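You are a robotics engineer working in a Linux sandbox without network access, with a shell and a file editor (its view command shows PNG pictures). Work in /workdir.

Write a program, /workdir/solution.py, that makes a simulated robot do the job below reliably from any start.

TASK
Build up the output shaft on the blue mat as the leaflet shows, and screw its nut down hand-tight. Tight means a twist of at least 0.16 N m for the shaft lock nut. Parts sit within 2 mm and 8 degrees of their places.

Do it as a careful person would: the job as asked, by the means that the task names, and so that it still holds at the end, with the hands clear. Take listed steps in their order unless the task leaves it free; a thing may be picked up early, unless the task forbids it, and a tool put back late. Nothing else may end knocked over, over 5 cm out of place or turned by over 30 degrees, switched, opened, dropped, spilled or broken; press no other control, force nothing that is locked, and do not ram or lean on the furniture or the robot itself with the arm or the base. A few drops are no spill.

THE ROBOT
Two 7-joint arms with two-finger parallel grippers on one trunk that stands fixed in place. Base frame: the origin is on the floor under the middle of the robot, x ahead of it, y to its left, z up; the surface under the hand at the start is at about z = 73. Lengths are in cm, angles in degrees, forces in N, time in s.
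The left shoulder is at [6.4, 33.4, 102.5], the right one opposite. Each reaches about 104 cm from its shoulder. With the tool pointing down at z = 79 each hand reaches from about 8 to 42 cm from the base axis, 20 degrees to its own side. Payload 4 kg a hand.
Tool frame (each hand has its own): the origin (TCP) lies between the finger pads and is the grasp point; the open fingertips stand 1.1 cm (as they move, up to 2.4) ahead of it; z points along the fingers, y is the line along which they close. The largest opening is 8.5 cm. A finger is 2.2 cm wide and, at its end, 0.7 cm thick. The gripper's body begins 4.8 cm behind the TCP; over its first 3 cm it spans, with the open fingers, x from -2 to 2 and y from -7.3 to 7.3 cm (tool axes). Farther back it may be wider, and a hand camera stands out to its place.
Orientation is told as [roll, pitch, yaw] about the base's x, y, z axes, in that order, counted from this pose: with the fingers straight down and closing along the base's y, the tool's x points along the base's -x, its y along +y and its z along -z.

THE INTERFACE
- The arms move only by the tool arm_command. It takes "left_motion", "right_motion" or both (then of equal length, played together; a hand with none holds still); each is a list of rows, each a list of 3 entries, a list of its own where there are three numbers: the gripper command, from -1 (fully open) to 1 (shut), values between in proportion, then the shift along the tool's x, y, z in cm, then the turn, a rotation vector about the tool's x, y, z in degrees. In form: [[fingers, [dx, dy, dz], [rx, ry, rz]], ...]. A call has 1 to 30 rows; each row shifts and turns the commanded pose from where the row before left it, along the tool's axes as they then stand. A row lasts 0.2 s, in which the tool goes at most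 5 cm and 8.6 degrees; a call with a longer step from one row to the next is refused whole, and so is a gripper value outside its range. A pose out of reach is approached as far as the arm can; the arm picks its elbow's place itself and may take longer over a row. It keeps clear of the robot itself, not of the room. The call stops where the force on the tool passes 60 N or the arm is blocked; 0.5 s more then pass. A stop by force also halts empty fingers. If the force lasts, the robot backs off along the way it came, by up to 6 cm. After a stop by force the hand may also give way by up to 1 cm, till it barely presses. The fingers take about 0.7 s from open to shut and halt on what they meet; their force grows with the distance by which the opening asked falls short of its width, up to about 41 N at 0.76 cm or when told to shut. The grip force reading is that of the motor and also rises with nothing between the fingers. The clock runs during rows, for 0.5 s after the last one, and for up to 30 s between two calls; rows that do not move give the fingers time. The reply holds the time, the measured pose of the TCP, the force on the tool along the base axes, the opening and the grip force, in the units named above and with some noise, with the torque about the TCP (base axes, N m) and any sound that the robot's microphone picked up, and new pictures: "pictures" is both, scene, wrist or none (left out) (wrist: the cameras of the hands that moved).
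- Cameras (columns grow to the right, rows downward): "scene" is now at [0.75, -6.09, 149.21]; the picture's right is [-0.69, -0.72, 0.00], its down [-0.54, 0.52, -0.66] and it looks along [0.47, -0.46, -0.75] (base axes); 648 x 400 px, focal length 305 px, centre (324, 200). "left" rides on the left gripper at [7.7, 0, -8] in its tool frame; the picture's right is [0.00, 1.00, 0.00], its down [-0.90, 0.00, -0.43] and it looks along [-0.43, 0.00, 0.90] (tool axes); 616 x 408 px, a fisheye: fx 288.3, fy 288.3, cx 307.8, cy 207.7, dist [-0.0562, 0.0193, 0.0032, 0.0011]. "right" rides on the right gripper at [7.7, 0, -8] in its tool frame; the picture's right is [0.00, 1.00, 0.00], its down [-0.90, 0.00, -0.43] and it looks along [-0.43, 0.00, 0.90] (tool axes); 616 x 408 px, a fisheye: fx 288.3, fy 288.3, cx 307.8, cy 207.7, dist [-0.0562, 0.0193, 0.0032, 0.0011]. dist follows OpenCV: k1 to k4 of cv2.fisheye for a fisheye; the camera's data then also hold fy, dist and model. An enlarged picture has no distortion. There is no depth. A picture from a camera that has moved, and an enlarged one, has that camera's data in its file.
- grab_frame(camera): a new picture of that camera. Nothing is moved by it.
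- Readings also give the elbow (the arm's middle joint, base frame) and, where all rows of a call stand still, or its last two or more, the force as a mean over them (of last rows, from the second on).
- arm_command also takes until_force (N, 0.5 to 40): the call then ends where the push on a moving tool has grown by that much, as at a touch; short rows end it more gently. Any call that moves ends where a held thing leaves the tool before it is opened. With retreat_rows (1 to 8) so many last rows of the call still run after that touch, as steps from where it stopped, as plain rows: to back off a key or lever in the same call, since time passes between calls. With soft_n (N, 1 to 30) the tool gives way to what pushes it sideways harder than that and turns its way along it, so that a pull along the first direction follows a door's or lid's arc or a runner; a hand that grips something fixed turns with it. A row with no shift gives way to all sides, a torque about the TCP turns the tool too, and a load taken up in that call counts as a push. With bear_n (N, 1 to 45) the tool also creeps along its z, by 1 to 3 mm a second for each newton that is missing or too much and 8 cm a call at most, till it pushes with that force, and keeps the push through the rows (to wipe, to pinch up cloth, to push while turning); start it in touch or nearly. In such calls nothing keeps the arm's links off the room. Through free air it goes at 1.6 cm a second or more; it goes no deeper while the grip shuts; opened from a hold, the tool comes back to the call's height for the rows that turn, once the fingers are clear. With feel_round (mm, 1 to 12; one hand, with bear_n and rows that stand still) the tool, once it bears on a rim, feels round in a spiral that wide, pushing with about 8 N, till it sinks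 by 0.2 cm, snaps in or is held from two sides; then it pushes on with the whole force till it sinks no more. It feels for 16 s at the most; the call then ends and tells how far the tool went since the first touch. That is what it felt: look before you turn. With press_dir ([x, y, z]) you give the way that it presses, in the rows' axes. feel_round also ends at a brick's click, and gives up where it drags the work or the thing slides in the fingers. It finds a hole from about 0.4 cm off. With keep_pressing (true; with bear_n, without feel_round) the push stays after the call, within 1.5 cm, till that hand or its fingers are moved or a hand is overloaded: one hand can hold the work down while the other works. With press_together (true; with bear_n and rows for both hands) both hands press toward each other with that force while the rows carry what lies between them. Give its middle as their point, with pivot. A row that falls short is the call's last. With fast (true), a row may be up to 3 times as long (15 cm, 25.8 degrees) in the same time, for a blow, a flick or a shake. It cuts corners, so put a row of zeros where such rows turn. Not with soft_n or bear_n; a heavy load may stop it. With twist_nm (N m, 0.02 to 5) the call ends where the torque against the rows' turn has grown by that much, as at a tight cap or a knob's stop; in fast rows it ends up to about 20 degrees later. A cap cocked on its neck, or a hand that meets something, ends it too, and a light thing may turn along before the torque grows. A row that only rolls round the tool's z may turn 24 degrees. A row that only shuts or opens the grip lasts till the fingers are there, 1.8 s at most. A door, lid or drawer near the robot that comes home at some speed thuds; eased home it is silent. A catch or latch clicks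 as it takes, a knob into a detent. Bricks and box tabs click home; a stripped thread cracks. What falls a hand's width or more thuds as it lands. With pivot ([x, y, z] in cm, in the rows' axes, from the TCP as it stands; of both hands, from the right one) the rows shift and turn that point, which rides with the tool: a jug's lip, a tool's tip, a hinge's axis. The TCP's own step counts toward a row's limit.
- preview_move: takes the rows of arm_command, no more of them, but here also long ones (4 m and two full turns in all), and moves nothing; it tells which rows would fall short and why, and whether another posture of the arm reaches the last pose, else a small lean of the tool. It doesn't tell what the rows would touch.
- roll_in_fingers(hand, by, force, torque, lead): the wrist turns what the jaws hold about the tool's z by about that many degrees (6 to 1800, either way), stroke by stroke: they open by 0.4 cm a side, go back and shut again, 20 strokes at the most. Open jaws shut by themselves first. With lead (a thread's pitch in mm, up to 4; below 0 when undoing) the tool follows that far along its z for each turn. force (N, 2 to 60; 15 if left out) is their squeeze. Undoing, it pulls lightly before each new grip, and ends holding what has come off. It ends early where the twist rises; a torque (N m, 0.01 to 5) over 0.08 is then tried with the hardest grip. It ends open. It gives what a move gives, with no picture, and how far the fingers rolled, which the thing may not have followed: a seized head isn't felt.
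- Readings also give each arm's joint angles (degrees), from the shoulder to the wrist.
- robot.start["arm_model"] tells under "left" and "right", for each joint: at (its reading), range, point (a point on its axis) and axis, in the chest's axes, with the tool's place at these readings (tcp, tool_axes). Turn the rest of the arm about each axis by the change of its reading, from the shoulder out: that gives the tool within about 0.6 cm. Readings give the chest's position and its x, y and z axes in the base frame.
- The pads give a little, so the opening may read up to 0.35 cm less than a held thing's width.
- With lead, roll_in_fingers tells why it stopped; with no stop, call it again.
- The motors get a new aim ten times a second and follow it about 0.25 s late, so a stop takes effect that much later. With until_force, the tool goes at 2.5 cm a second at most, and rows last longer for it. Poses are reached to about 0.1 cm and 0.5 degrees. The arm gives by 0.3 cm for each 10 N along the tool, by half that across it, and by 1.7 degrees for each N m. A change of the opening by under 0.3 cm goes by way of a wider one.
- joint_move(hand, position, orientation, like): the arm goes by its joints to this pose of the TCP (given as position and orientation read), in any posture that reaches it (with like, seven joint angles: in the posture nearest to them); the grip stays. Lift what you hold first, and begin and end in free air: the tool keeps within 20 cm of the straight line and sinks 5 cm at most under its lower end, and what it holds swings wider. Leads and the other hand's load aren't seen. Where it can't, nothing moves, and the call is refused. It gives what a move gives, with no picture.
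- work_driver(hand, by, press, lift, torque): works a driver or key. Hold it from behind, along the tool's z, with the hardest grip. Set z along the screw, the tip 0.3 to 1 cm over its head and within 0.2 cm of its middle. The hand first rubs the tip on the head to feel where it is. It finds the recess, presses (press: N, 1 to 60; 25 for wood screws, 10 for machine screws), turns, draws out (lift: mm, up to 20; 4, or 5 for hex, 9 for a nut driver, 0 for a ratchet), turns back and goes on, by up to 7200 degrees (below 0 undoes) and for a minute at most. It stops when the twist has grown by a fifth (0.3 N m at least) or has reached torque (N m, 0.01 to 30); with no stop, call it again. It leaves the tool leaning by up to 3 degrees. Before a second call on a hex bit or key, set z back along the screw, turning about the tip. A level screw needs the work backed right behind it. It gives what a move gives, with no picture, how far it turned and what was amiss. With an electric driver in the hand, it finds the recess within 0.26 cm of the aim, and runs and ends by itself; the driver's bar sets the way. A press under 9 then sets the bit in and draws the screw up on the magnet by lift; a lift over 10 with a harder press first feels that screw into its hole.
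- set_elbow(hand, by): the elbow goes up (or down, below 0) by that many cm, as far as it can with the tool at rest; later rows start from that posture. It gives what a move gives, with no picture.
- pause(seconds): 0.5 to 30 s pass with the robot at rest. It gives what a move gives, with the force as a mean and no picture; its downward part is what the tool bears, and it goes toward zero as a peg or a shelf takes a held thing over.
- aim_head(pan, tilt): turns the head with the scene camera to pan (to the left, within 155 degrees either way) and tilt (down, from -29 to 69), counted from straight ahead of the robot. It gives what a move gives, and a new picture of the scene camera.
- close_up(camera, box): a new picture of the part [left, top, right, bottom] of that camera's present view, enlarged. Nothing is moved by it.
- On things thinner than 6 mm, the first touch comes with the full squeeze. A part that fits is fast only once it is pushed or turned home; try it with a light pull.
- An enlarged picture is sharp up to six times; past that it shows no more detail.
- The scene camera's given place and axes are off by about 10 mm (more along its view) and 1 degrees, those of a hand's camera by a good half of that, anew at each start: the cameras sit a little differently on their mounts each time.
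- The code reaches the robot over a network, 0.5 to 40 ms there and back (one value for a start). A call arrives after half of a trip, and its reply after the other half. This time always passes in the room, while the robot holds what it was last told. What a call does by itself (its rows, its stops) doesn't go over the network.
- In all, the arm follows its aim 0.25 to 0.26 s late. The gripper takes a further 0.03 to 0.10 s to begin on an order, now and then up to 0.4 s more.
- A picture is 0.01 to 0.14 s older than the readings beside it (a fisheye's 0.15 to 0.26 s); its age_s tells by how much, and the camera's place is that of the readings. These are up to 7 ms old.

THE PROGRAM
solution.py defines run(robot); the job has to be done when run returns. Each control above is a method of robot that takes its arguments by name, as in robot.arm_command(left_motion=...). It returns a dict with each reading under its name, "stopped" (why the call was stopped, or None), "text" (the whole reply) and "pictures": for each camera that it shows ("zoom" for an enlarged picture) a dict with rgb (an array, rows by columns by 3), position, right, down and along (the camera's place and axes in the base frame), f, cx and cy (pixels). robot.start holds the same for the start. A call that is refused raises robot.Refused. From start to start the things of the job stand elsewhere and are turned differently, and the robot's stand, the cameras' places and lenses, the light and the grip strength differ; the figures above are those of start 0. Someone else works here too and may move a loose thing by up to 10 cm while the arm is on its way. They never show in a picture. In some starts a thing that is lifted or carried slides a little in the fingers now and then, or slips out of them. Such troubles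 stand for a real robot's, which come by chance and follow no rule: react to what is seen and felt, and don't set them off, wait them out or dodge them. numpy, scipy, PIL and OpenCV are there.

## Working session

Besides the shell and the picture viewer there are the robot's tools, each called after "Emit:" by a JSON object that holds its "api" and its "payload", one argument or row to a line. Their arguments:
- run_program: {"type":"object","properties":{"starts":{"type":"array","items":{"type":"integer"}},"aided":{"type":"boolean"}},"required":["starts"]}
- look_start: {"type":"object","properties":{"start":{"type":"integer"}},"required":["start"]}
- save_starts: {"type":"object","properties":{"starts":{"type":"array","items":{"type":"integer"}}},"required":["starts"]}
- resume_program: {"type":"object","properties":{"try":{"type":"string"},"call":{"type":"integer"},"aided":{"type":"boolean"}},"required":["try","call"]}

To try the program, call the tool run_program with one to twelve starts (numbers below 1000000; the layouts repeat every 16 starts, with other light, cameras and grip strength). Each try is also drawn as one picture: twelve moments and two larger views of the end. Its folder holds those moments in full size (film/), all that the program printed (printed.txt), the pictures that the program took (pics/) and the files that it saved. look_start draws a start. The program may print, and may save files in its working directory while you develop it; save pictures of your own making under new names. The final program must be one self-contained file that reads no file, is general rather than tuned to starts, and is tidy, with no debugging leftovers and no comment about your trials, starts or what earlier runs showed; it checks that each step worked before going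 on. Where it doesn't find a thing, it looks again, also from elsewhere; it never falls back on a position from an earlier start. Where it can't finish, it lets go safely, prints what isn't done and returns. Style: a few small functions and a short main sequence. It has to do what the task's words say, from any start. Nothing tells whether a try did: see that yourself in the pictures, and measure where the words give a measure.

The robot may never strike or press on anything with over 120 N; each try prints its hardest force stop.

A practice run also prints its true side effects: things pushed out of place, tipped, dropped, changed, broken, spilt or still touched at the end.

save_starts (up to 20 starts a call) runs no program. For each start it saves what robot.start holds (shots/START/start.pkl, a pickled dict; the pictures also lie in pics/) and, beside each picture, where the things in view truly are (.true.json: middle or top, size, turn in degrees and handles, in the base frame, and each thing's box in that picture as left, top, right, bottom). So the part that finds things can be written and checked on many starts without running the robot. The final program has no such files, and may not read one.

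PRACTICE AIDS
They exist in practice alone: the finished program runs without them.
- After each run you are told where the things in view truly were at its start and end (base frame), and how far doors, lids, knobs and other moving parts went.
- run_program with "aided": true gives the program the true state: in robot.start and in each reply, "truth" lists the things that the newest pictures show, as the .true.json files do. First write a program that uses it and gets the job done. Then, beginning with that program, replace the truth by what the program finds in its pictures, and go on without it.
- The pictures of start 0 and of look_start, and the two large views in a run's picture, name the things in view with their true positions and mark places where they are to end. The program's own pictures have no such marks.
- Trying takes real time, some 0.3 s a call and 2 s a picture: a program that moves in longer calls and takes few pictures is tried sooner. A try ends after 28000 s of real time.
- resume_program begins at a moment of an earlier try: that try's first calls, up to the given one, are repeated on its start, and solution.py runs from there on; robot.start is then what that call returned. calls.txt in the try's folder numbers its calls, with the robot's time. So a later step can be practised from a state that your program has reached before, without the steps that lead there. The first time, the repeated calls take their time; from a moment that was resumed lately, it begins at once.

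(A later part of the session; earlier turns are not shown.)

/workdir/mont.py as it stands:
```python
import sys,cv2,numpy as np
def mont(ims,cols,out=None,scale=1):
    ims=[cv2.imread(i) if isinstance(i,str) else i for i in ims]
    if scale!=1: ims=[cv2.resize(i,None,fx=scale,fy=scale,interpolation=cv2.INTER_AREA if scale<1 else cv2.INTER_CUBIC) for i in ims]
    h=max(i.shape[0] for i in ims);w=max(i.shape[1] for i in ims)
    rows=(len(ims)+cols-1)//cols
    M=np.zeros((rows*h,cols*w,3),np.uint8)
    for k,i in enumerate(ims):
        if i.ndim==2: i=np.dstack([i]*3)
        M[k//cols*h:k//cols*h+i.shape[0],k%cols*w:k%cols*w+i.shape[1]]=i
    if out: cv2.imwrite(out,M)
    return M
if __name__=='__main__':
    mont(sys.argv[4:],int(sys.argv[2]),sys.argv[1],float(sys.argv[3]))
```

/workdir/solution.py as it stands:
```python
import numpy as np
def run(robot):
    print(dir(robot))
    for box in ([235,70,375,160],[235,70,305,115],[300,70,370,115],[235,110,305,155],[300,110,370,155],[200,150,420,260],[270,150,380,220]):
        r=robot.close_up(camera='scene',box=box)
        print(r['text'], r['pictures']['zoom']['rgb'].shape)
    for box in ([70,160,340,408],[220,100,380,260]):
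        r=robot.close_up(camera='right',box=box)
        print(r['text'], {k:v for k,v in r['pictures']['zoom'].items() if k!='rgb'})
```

View /workdir/v/a.png

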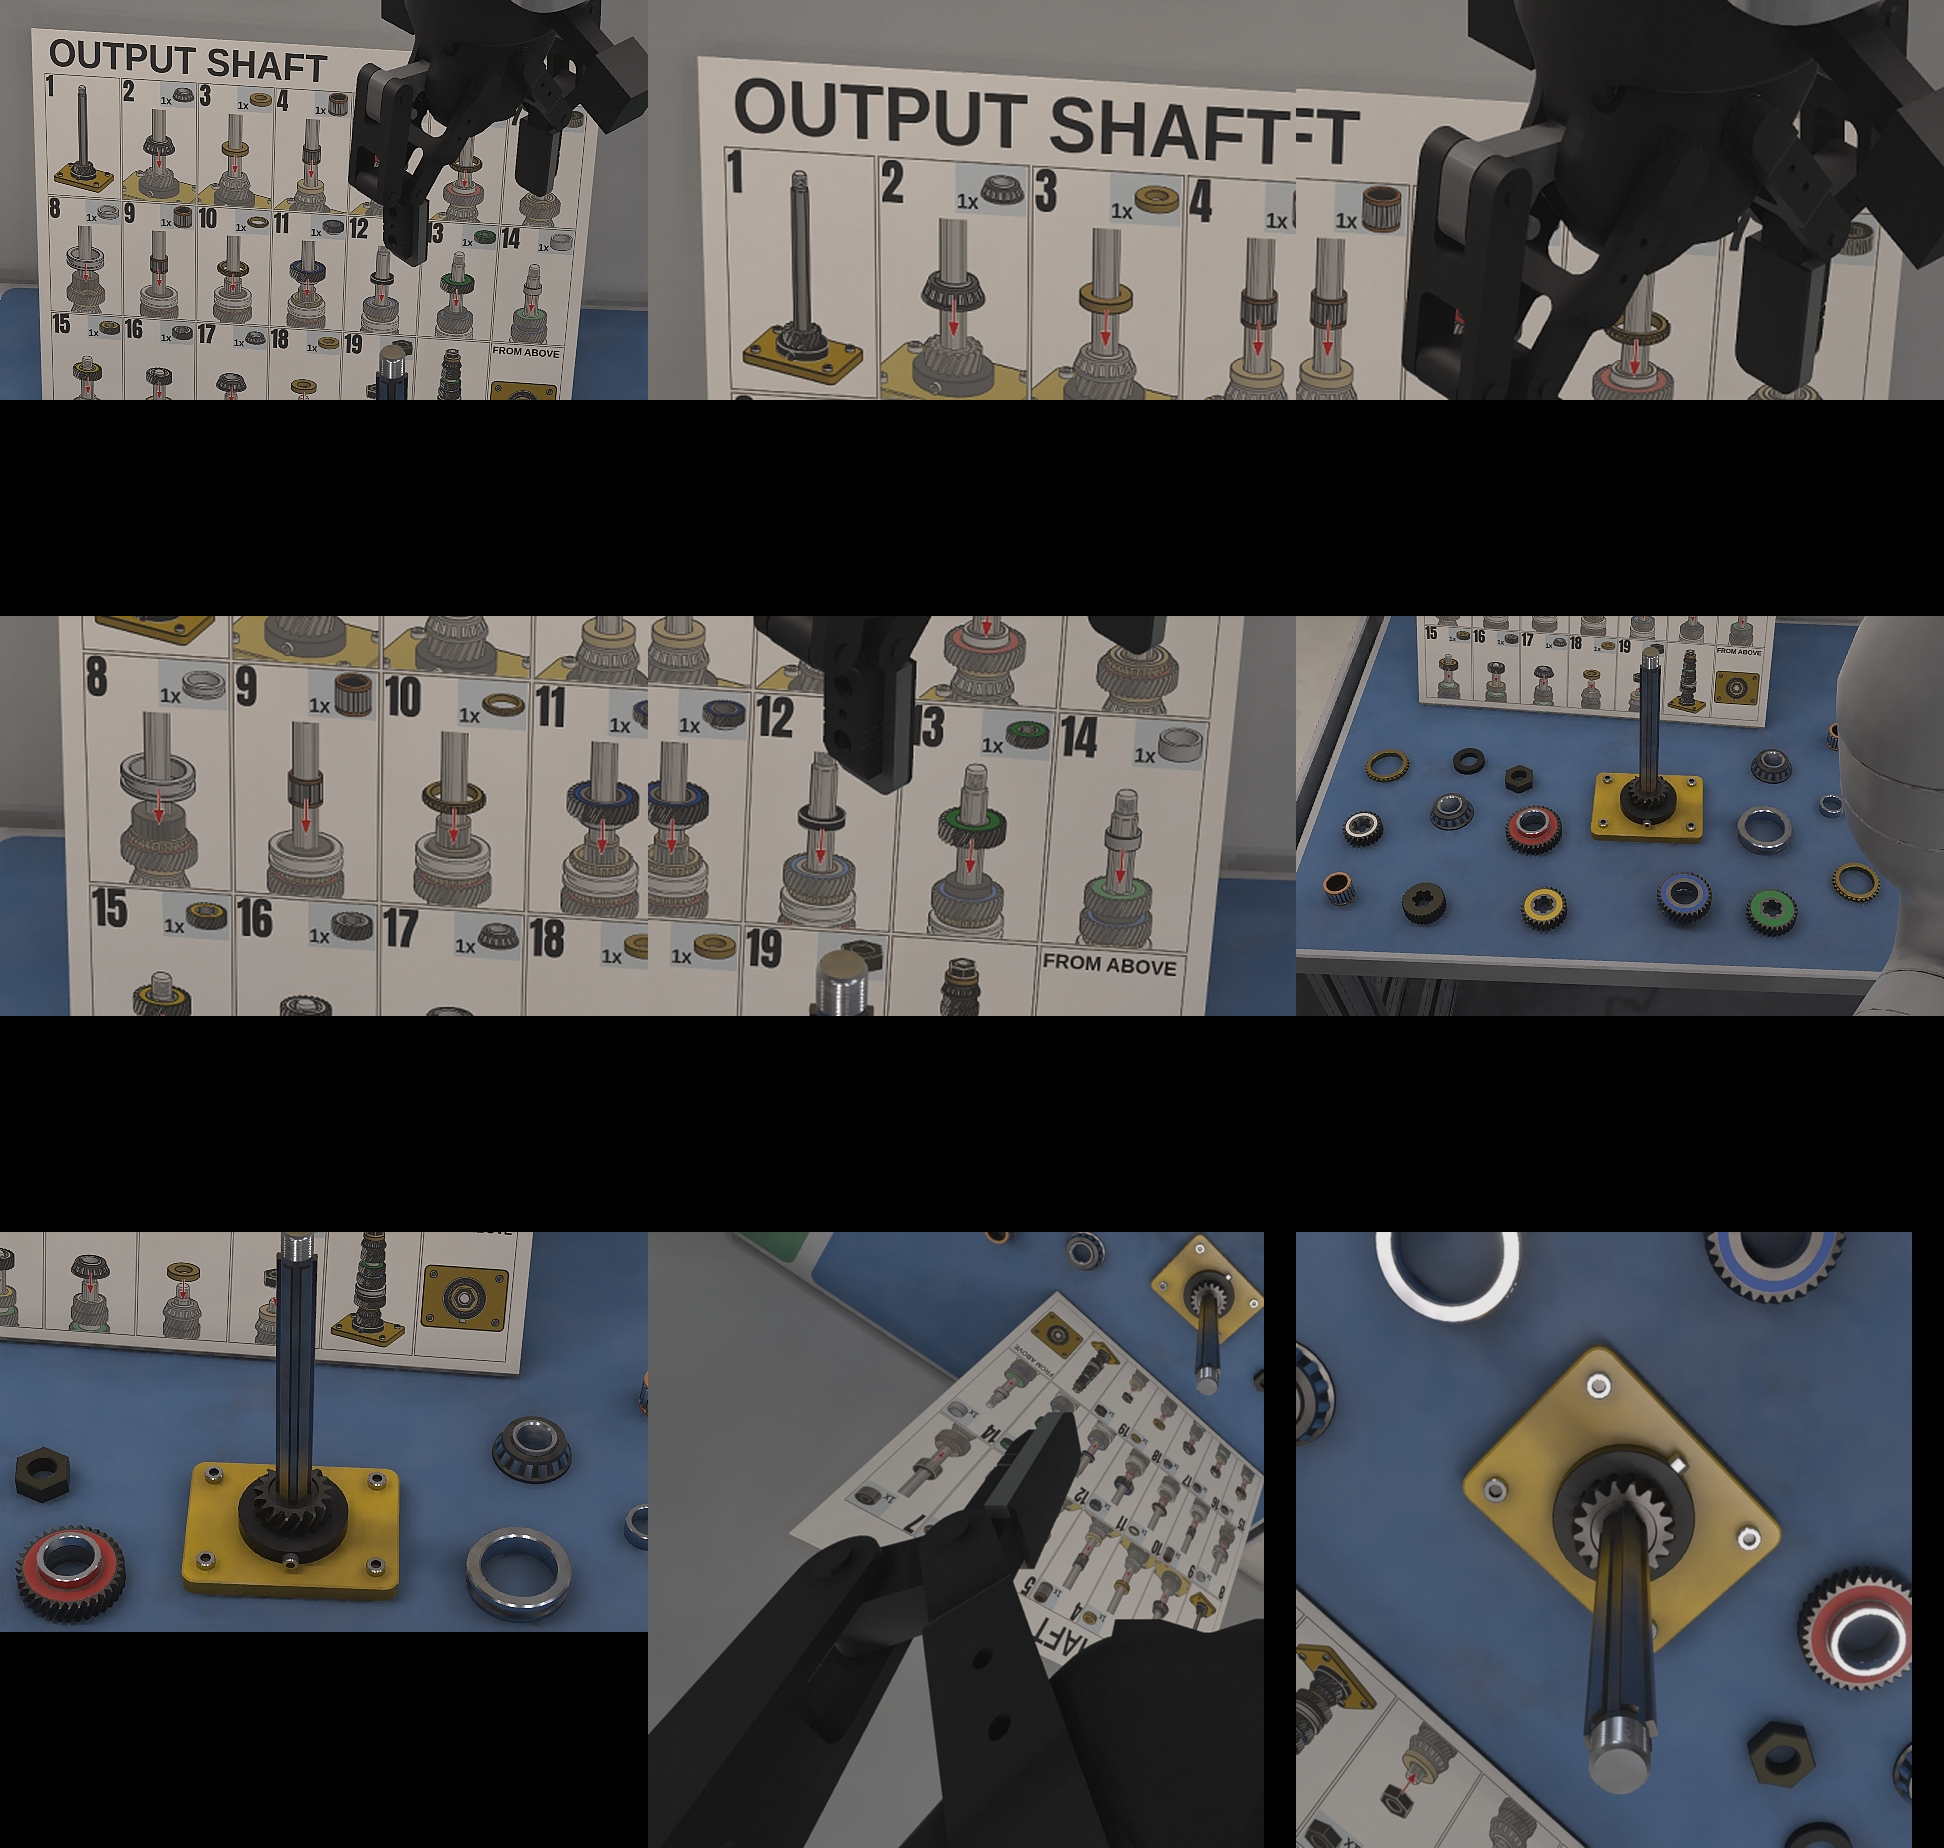

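View /workdir/runs/002_start0/film.png

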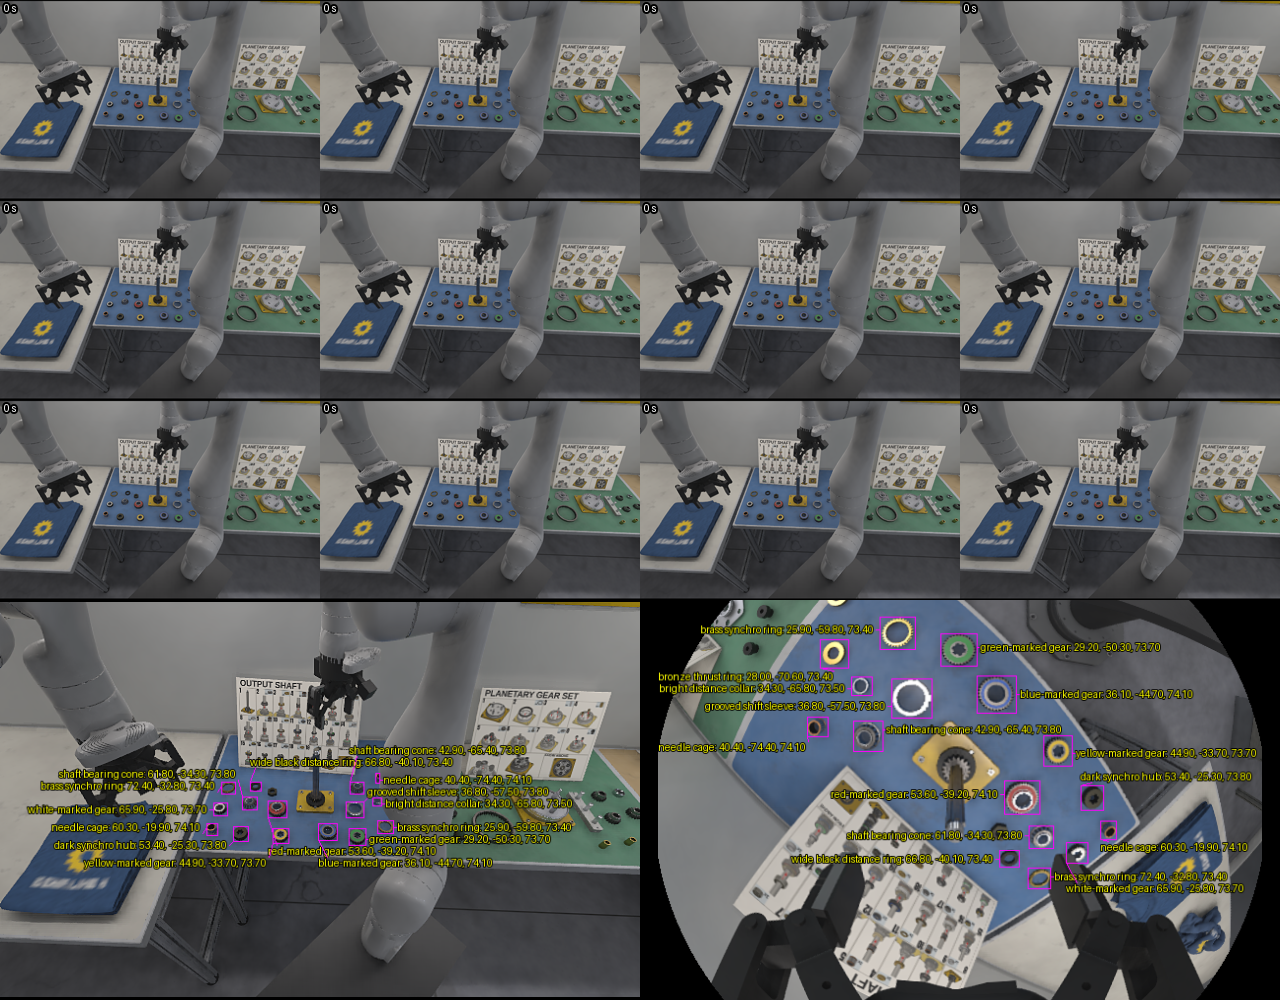

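```bash
cd /workdir; cat > lib0.py <<'E'
import numpy as np, cv2, pickle
from scipy.spatial.transform import Rotation as Rot
R0=np.diag([-1.,1.,-1.])
def rpy2R(o): return Rot.from_euler('xyz',o,degrees=True).as_matrix()@R0
def R2rpy(R): return Rot.from_matrix(R@R0).as_euler('xyz',degrees=True)
def toolR(heading,tilt,flip=False):
    """fingers point toward heading, tilted from straight down; flip: camera on the far/upper side"""
    R=Rot.from_euler('z',heading,degrees=True).as_matrix()@Rot.from_euler('y',-tilt,degrees=True).as_matrix()@R0
    return R@np.diag([-1.,-1.,1.]) if flip else R
class Arm:
    def __init__(s,robot,side):
        s.robot,s.side=robot,side; s.r=robot.start; s.g=-1.; s.sync()
    def meas(s): return np.array(s.r[s.side+'_position']),rpy2R(s.r[s.side+'_orientation'])
    def sync(s): s.p,s.R=s.meas()
    def rows(s,p,R,g,step=4.5,turn=8.,n=1):
        rv=Rot.from_matrix(s.R.T@R).as_rotvec()
        n=int(max(n,np.ceil(np.linalg.norm(p-s.p)/step),np.ceil(np.degrees(np.linalg.norm(rv))/turn)))
        out=[];Rk=s.R
        for k in range(n):
            out.append([float(g),(Rk.T@(p-s.p)/n).tolist(),np.degrees(rv/n).tolist()])
            Rk=Rk@Rot.from_rotvec(rv/n).as_matrix()
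        return out
    def cmd(s,rows,**kw):
        s.r=s.robot.arm_command(**{s.side+'_motion':rows},**kw); return s.r
    def go(s,p=None,R=None,g=None,step=4.5,turn=8.,n=1,wait=0,**kw):
        p=s.p if p is None else np.array(p,float); R=s.R if R is None else R
        if g is not None: s.g=g
        rows=s.rows(p,R,s.g,step,turn,n)+[[float(s.g),[0,0,0],[0,0,0]]]*wait
        for i in range(0,len(rows),30):
            s.cmd(rows[i:i+30],**kw)
            if s.r['stopped']: break
        if s.r['stopped']: print('STOP',s.r['stopped']); s.sync()
        else: s.p,s.R=p,R
        return s.r
    def show(s,tag=''):
        r=s.r;k=s.side
        print(tag,'t',r['t'],'p',r[k+'_position'],'err',np.round(s.meas()[0]-s.p,2),'o',r[k+'_orientation'],'F',r[k+'_wrist_force'],'T',r[k+'_ft_torque'],'gap',r[k+'_finger_gap'],r[k+'_gripper_force'],'q',r[k+'_joint angles'])
def ray(pic,uv):
    uv=np.asarray(uv,float)
    x=(uv[...,0]-pic['cx'])/pic['f']; y=(uv[...,1]-pic['cy'])/pic.get('fy',pic['f'])
    if pic.get('model')=='fisheye':
        td=np.hypot(x,y)+1e-12;t=td.copy();k=pic['dist']
        for _ in range(8): t=td/(1+k[0]*t**2+k[1]*t**4+k[2]*t**6+k[3]*t**8)
        x,y,z=x/td*np.sin(t),y/td*np.sin(t),np.cos(t)
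    else: z=np.ones_like(x)
    d=x[...,None]*np.array(pic['right'])+y[...,None]*np.array(pic['down'])+z[...,None]*np.array(pic['along'])
    return d/np.linalg.norm(d,axis=-1,keepdims=True)
def proj(pic,P):
    d=np.asarray(P,float)-np.array(pic['position'])
    x,y,z=d@np.array(pic['right']),d@np.array(pic['down']),d@np.array(pic['along'])
    if pic.get('model')=='fisheye':
        r=np.hypot(x,y)+1e-12;t=np.arctan2(r,z);k=pic['dist']
        s=t*(1+k[0]*t**2+k[1]*t**4+k[2]*t**6+k[3]*t**8)/r
    else: s=1/z
    return np.stack([pic['cx']+pic['f']*x*s,pic['cy']+pic.get('fy',pic['f'])*y*s],-1)
def onplane(pic,uv,z):
    d=ray(pic,uv);p=np.array(pic['position'])
    return p+d*((z-p[2])/d[...,2])[...,None]
def load(path):
    import json
    p=json.load(open(path.replace('.png','.json')));p['rgb']=cv2.imread(path)[...,::-1];return p
def tri(rays):
    A=np.zeros((3,3));b=np.zeros(3)
    for p,d in rays:
        M=np.eye(3)-np.outer(d,d);A+=M;b+=M@p
    return np.linalg.solve(A,b)
E
python3 -c "
from lib0 import *
a=load('runs/002_start0/pics/009_zoom.png');b=load('runs/002_start0/pics/006_zoom.png');c=load('runs/002_start0/pics/007_zoom.png')
print(tri([(a['position'],ray(a,[1619-1296,1768-1232])),(b['position'],ray(b,[1650-1296,652-616]))]))
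for uv in [(1598-1296,1385-1232),(1494-1296,1490-1232),(1749-1296,1538-1232),(1782-1296,1755-1232)]: print(onplane(a,uv,74.2))
s=load('start0/pics/000_scene.png');r=load('start0/pics/000_right.png');l=load('start0/pics/000_left.png')
print(onplane(r,[196,168],73.2),onplane(s,[360,174],73.2),onplane(s,[243,167],73.2))
print(tri([(s['position'],ray(s,[367,81])),(r['position'],ray(r,[76,312]))]))
"
```

```text
[ 48.36150506 -50.76399478  95.11322809]
[ 42.24110683 -52.029131    74.2       ]
[ 46.76155625 -56.6448077   74.2       ]
[ 48.96551792 -45.39438561  74.2       ]
[ 60.26093472 -43.21228817  74.2       ]
[ 47.63768477 -69.33773684  73.2       ] [ 48.67347714 -69.81216945  73.2       ] [ 80.65376572 -41.73403694  73.2       ]
[ 67.35613512 -92.69552043  92.74442362]
```

```bash
cd /workdir; cat > body.py <<'E'
def run(robot):
    A=Arm(robot,'right');S=np.array([48.1,-50.7,0]);H=-48
    fw=np.array([np.cos(np.radians(H)),np.sin(np.radians(H)),0]);lf=np.array([-fw[1],fw[0],0]);up=np.array([0,0,1.])
    for tilt in (30,45,60,90):
      for hd in (H,H+45,H+90,H-45):
        for z in (100,80):
            R=toolR(hd,tilt,True);p=S+up*z
            rv=np.degrees(Rot.from_matrix(A.R.T@R).as_rotvec())
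            try: print(tilt,hd,z,robot.preview_move(right_motion=[[-1,(A.R.T@(p-A.p)).tolist(),rv.tolist()]])['text'])
            except robot.Refused as e: print('ref',e)
    A.go(S-fw*6+up*108,toolR(H,0));A.show()
    A.go(S+fw*2+lf*30+up*112,toolR(H,0));A.show()
    for box in ([235,70,375,180],[235,75,305,130],[300,80,370,135],[235,120,305,175],[300,125,370,180]):
        r=robot.close_up(camera='scene',box=box)
    for lat in (30,18,0,-18,-30):
        A.go(S+fw*(-1)+lf*lat+up*(104 if lat==0 else 104),toolR(H,0));A.show()
        if lat:
            A.go(S+fw*(-1)+lf*lat+up*88,toolR(H,0),pictures='wrist');A.show()
            r=robot.close_up(camera='right',box=[158,0,458,200])
            r=robot.close_up(camera='right',box=[158,120,458,320])
            A.go(S+fw*(-1)+lf*lat+up*104,toolR(H,0));A.show()
        else:
            r=robot.close_up(camera='right',box=[258,120,358,220])
            r=robot.close_up(camera='right',box=[258,220,358,320])
            r=robot.grab_frame(camera='right')
E
cat lib0.py body.py > solution.py
```

```text
(no output)
```

Emit:
{"api": "run_program", "payload": {
  "starts": [0]
}}

```text
start 0: the program ran to its end; ended at 23 s after 63 calls; force stops 0; side effects: none; picture: runs/003_start0/film.png
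truly, at the start (base frame, cm): shaft bearing cone middle [61.8, -34.3, 73.8], turned 142.0 degrees; bronze thrust ring middle [28.0, -70.6, 73.4], turned -176.0 degrees; needle cage middle [60.3, -19.9, 74.1], turned 5.0 degrees; red-marked gear middle [53.6, -39.2, 74.1], turned 154.0 degrees; brass synchro ring middle [25.9, -59.8, 73.4], turned -11.0 degrees; dark synchro hub middle [53.4, -25.3, 73.8], turned 172.0 degrees; grooved shift sleeve middle [36.8, -57.5, 73.8], turned 128.0 degrees; needle cage middle [40.4, -74.4, 74.1], turned -164.0 degrees; brass synchro ring middle [72.4, -32.8, 73.4], turned -133.0 degrees; blue-marked gear middle [36.1, -44.7, 74.1], turned 10.0 degrees; wide black distance ring middle [66.8, -40.1, 73.4], turned 47.0 degrees; green-marked gear middle [29.2, -50.3, 73.7], turned -45.0 degrees; bright distance collar middle [34.3, -65.8, 73.5], turned 123.0 degrees; yellow-marked gear middle [44.9, -33.7, 73.7], turned -40.0 degrees; white-marked gear middle [65.9, -25.8, 73.7], turned 36.0 degrees; shaft bearing cone middle [42.9, -65.4, 73.8], turned 77.0 degrees
truly, at the end (base frame, cm): shaft bearing cone middle [61.8, -34.3, 73.8], turned 142.0 degrees; bronze thrust ring middle [28.0, -70.6, 73.4], turned -176.0 degrees; needle cage middle [60.3, -19.9, 74.1], turned 5.0 degrees; red-marked gear middle [53.6, -39.2, 74.1], turned 154.0 degrees; brass synchro ring middle [25.9, -59.8, 73.4], turned -11.0 degrees; dark synchro hub middle [53.4, -25.3, 73.8], turned 172.0 degrees; grooved shift sleeve middle [36.8, -57.5, 73.8], turned 128.0 degrees; needle cage middle [40.4, -74.4, 74.1], turned -164.0 degrees; brass synchro ring middle [72.4, -32.8, 73.4], turned -133.0 degrees; blue-marked gear middle [36.1, -44.7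, 74.1], turned 10.0 degrees; wide black distance ring middle [66.8, -40.1, 73.4], turned 47.0 degrees; green-marked gear middle [29.2, -50.3, 73.7], turned -45.0 degrees; bright distance collar middle [34.3, -65.8, 73.5], turned 123.0 degrees; yellow-marked gear middle [44.9, -33.7, 73.7], turned -40.0 degrees; white-marked gear middle [65.9, -25.8, 73.7], turned 36.0 degrees; shaft bearing cone middle [42.9, -65.4, 73.8], turned 77.0 degrees
6, -0.2, -0.1] T [0.02, -0.04, 0.0] gap 8.51 0.0 q [29.7, 49.0, 101.1, 71.1, -52.0, 110.3, -175.6]
 t 4.2 p [52.79, -41.57, 109.12] err [-16.94 -11.69   5.12] o [-0.1, -0.2, -48.3] F [-0.5, 0.6, 0.4] T [-0.01, 0.0, -0.05] gap 8.51 0.1 q [30.0, 48.9, 101.2, 71.6, -52.0, 110.0, -175.4]
 t 5.7 p [52.64, -41.92, 93.12] err [-17.09 -12.04   5.12] o [-0.1, -0.2, -48.2] F [-0.4, -0.4, 0.1] T [0.02, -0.02, 0.0] gap 8.51 0.1 q [31.1, 47.8, 78.1, 92.6, -47.4, 79.3, -175.5]
 t 7.1 p [52.9, -41.87, 109.34] err [-16.83 -11.99   5.34] o [-0.2, -0.4, -48.2] F [-0.8, 0.9, -0.7] T [-0.04, -0.01, -0.01] gap 8.51 0.1 q [29.5, 48.7, 100.8, 70.9, -51.7, 110.0, -175.6]
 t 8.2 p [43.77, -50.11, 109.16] err [-17.04 -12.2    5.16] o [0.2, -0.2, -48.2] F [0.7, 0.6, 0.1] T [-0.04, -0.02, -0.01] gap 8.51 0.0 q [25.9, 42.9, 104.1, 83.8, -43.2, 104.0, -158.1]
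 t 9.5 p [44.01, -50.01, 93.06] err [-16.8  -12.1    5.06] o [-0.1, -0.1, -48.3] F [-0.3, 0.7, 0.1] T [0.04, 0.02, 0.0] gap 8.51 0.1 q [25.6, 51.6, 92.8, 104.0, -52.0, 83.4, -151.2]
 t 10.9 p [44.0, -49.86, 109.04] err [-16.81 -11.95   5.04] o [-0.1, -0.3, -48.3] F [-0.5, -1.1, -0.2] T [-0.02, 0.02, 0.0] gap 8.51 0.1 q [27.1, 40.5, 100.6, 83.7, -40.7, 101.3, -161.4]
 t 13.0 p [30.66, -62.06, 109.18] err [-16.77 -12.1    5.18] o [-0.1, -0.2, -48.3] F [0.9, -0.5, 0.7] T [-0.01, 0.03, 0.02] gap 8.51 0.1 q [9.1, 32.2, 98.4, 89.4, -31.9, 94.7, -140.5]
 t 14.3 p [17.18, -73.98, 109.33] err [-16.87 -11.98   5.33] o [0.2, 0.1, -48.1] F [-0.1, -0.2, -1.2] T [-0.02, 0.04, 0.02] gap 8.51 0.0 q [-26.2, 31.0, 83.9, 81.2, -31.0, 94.6, -121.7]
 t 15.7 p [17.2, -74.04, 93.3] err [-16.85 -12.04   5.3 ] o [0.1, 0.0, -48.2] F [-0.6, -0.4, -0.1] T [0.04, -0.03, -0.02] gap 8.51 0.0 q [-28.4, 40.2, 76.6, 101.9, -41.3, 72.4, -112.2]
 t 17.8 p [17.07, -74.09, 109.21] err [-16.98 -12.09   5.21] o [0.0, -0.1, -48.2] F [0.0, 0.4, 0.3] T [0.0, -0.04, 0.01] gap 8.51 0.1 q [-26.1, 31.3, 84.5, 81.5, -31.3, 94.3, -121.2]
 t 19.6 p [8.35, -82.03, 109.01] err [-16.79 -12.     5.01] o [-0.1, -0.1, -48.2] F [-1.1, 0.1, -0.9] T [-0.03, 0.0, -0.02] gap 8.51 0.0 q [-50.9, 37.2, 75.1, 68.3, -36.3, 98.5, -112.1]
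 t 20.9 p [8.26, -81.92, 93.16] err [-16.88 -11.89   5.16] o [0.0, 0.0, -48.2] F [-0.4, 0.1, 1.0] T [0.02, -0.02, 0.0] gap 8.51 0.0 q [-48.9, 45.5, 71.0, 89.3, -43.8, 77.1, -103.4]
 t 23.1 p [8.22, -82.02, 109.32] err [-16.92 -11.99   5.32] o [0.0, 0.0, -48.2] F [0.8, -0.3, -0.1] T [0.02, 0.01, -0.04] gap 8.51 0.1 q [-51.2, 37.4, 75.5, 67.7, -36.6, 99.3, -111.9]
```

```bash
cd /workdir; head -c 9000 runs/003_start0/printed.txt | cut -c1-330 | head -45; ls runs/003_start0/pics | grep png
```

```text
30 -48 100 every row is in reach
30 -48 80 every row is in reach
30 -3 100 every row is in reach
30 -3 80 every row is in reach
30 42 100 right hand would fall short: row 1 (row 1: joint 6, 7 at its end (1 is at the shoulder); short by 4.7 cm and 59.0 degrees; another posture of the arm reaches the last pose)
30 42 80 right hand would fall short: row 1 (row 1: joint 6, 7 at its end (1 is at the shoulder); short by 9.1 cm and 43.0 degrees; another posture of the arm reaches the last pose)
30 -93 100 every row is in reach
30 -93 80 every row is in reach
45 -48 100 every row is in reach
45 -48 80 every row is in reach
45 -3 100 every row is in reach
45 -3 80 every row is in reach
45 42 100 right hand would fall short: row 1 (row 1: joint 6, 7 at its end (1 is at the shoulder); short by 4.6 cm and 60.0 degrees; another posture of the arm reaches the last pose)
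45 42 80 right hand would fall short: row 1 (row 1: joint 6, 7 at its end (1 is at the shoulder); short by 7.9 cm and 37.0 degrees; another posture of the arm reaches the last pose)
45 -93 100 every row is in reach
45 -93 80 every row is in reach
60 -48 100 every row is in reach
60 -48 80 every row is in reach
60 -3 100 every row is in reach
60 -3 80 right hand would fall short: row 1 (row 1: joint 4 at its end (1 is at the shoulder); short by 11.9 cm and 71.0 degrees; another posture of the arm reaches the last pose)
60 42 100 right hand would fall short: row 1 (row 1: joint 6, 7 at its end (1 is at the shoulder); short by 4.6 cm and 60.0 degrees; another posture of the arm reaches the last pose)
60 42 80 right hand would fall short: row 1 (row 1: joint 6, 7 at its end (1 is at the shoulder); short by 6.2 cm and 30.0 degrees; another posture of the arm reaches the last pose)
60 -93 100 every row is in reach
60 -93 80 every row is in reach
90 -48 100 right hand would fall short: row 1 (row 1: joint 4 at its end (1 is at the shoulder); short by 0.7 cm and 10.0 degrees; no clear posture reaches the last pose from here; it does with the tool turned by [-11.0, -10.0, 0.0] degrees about the base axes)
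90 -48 80 right hand would fall short: row 1 (row 1: the arm would meet the robot's body; short by 2.3 cm and 11.0 degrees; another posture of the arm reaches the last pose)
90 -3 100 right hand would fall short: row 1 (row 1: joint 4 at its end (1 is at the shoulder); short by 4.6 cm and 75.0 degrees; no clear posture reaches the last pose from here; it does with the tool turned by [0.0, 0.0, 15.0] degrees about the base axes)
90 -3 80 right hand would fall short: row 1 (row 1: joint 4 at its end (1 is at the shoulder); short by 14.5 cm and 87.0 degrees; another posture of the arm reaches the last pose)
90 42 100 right hand would fall short: row 1 (row 1: joint 6, 7 at its end (1 is at the shoulder); short by 4.7 cm and 65.0 degrees; another posture of the arm reaches the last pose)
90 42 80 right hand would fall short: row 1 (row 1: joint 6, 7 at its end (1 is at the shoulder); short by 2.7 cm and 13.0 degrees; another posture of the arm reaches the last pose)
90 -93 100 every row is in reach
90 -93 80 every row is in reach
 t 2.3 p [44.06, -46.22, 107.98] err [-0.03  0.02 -0.02] o [-0.2, -0.2, -47.9] F [-0.1, 0.6, 0.7] T [-0.01, 0.02, -0.01] gap 8.51 0.0 q [35.1, 30.3, 88.6, 87.6, -30.1, 91.2, -175.3]
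 t 3.5 p [52.9, -41.62, 109.18] err [-18.83  -9.51  -2.82] o [-0.2, -0.2, -48.2] F [-0.6, -0.2, -0.1] T [0.02, -0.04, 0.0] gap 8.51 0.0 q [29.7, 49.0, 101.1, 71.1, -52.0, 110.3, -175.6]
 t 4.2 p [52.79, -41.57, 109.12] err [-16.94 -11.69   5.12] o [-0.1, -0.2, -48.3] F [-0.5, 0.6, 0.4] T [-0.01, 0.0, -0.05] gap 8.51 0.1 q [30.0, 48.9, 101.2, 71.6, -52.0, 110.0, -175.4]
 t 5.7 p [52.64, -41.92, 93.12] err [-17.09 -12.04   5.12] o [-0.1, -0.2, -48.2] F [-0.4, -0.4, 0.1] T [0.02, -0.02, 0.0] gap 8.51 0.1 q [31.1, 47.8, 78.1, 92.6, -47.4, 79.3, -175.5]
 t 7.1 p [52.9, -41.87, 109.34] err [-16.83 -11.99   5.34] o [-0.2, -0.4, -48.2] F [-0.8, 0.9, -0.7] T [-0.04, -0.01, -0.01] gap 8.51 0.1 q [29.5, 48.7, 100.8, 70.9, -51.7, 110.0, -175.6]
 t 8.2 p [43.77, -50.11, 109.16] err [-17.04 -12.2    5.16] o [0.2, -0.2, -48.2] F [0.7, 0.6, 0.1] T [-0.04, -0.02, -0.01] gap 8.51 0.0 q [25.9, 42.9, 104.1, 83.8, -43.2, 104.0, -158.1]
 t 9.5 p [44.01, -50.01, 93.06] err [-16.8  -12.1    5.06] o [-0.1, -0.1, -48.3] F [-0.3, 0.7, 0.1] T [0.04, 0.02, 0.0] gap 8.51 0.1 q [25.6, 51.6, 92.8, 104.0, -52.0, 83.4, -151.2]
 t 10.9 p [44.0, -49.86, 109.04] err [-16.81 -11.95   5.04] o [-0.1, -0.3, -48.3] F [-0.5, -1.1, -0.2] T [-0.02, 0.02, 0.0] gap 8.51 0.1 q [27.1, 40.5, 100.6, 83.7, -40.7, 101.3, -161.4]
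 t 13.0 p [30.66, -62.06, 109.18] err [-16.77 -12.1    5.18] o [-0.1, -0.2, -48.3] F [0.9, -0.5, 0.7] T [-0.01, 0.03, 0.02] gap 8.51 0.1 q [9.1, 32.2, 98.4, 89.4, -31.9, 94.7, -140.5]
 t 14.3 p [17.18, -73.98, 109.33] err [-16.87 -11.98   5.33] o [0.2, 0.1, -48.1] F [-0.1, -0.2, -1.2] T [-0.02, 0.04, 0.02] gap 8.51 0.0 q [-26.2, 31.0, 83.9, 81.2, -31.0, 94.6, -121.7]
 t 15.7 p [17.2, -74.04, 93.3] err [-16.85 -12.04   5.3 ] o [0.1, 0.0, -48.2] F [-0.6, -0.4, -0.1] T [0.04, -0.03, -0.02] gap 8.51 0.0 q [-28.4, 40.2, 76.6, 101.9, -41.3, 72.4, -112.2]
 t 17.8 p [17.07, -74.09, 109.21] err [-16.98 -12.09   5.21] o [0.0, -0.1, -48.2] F [0.0, 0.4, 0.3] T [0.0, -0.04, 0.01] gap 8.51 0.1 q [-26.1, 31.3, 84.5, 81.5, -31.3, 94.3, -121.2]
 t 19.6 p [8.35, -82.03, 109.01] err [-16.79 -12.     5.01] o [-0.1, -0.1, -48.2] F [-1.1, 0.1, -0.9] T [-0.03, 0.0, -0.02] gap 8.51 0.0 q [-50.9, 37.2, 75.1, 68.3, -36.3, 98.5, -112.1]
000_left.png
000_right.png
000_scene.png
035_zoom.png
036_zoom.png
037_zoom.png
038_zoom.png
039_zoom.png
041_right.png
043_zoom.png
044_zoom.png
047_right.png
048_zoom.png
049_zoom.png
053_zoom.png
054_zoom.png
055_right.png
057_right.png
058_zoom.png
059_zoom.png
063_right.png
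064_zoom.png
065_zoom.png
```

```bash
cd /workdir; P=runs/003_start0/pics; python3 mont.py v/a.png 3 1 $P/035_zoom.png $P/037_zoom.png $P/039_zoom.png $P/041_right.png $P/043_zoom.png $P/044_zoom.png $P/047_right.png $P/048_zoom.png $P/049_zoom.png;  python3 mont.py v/b.png 3 1 $P/057_right.png $P/058_zoom.png $P/059_zoom.png $P/063_right.png $P/064_zoom.png $P/065_zoom.png
```

```text
(no output)
```

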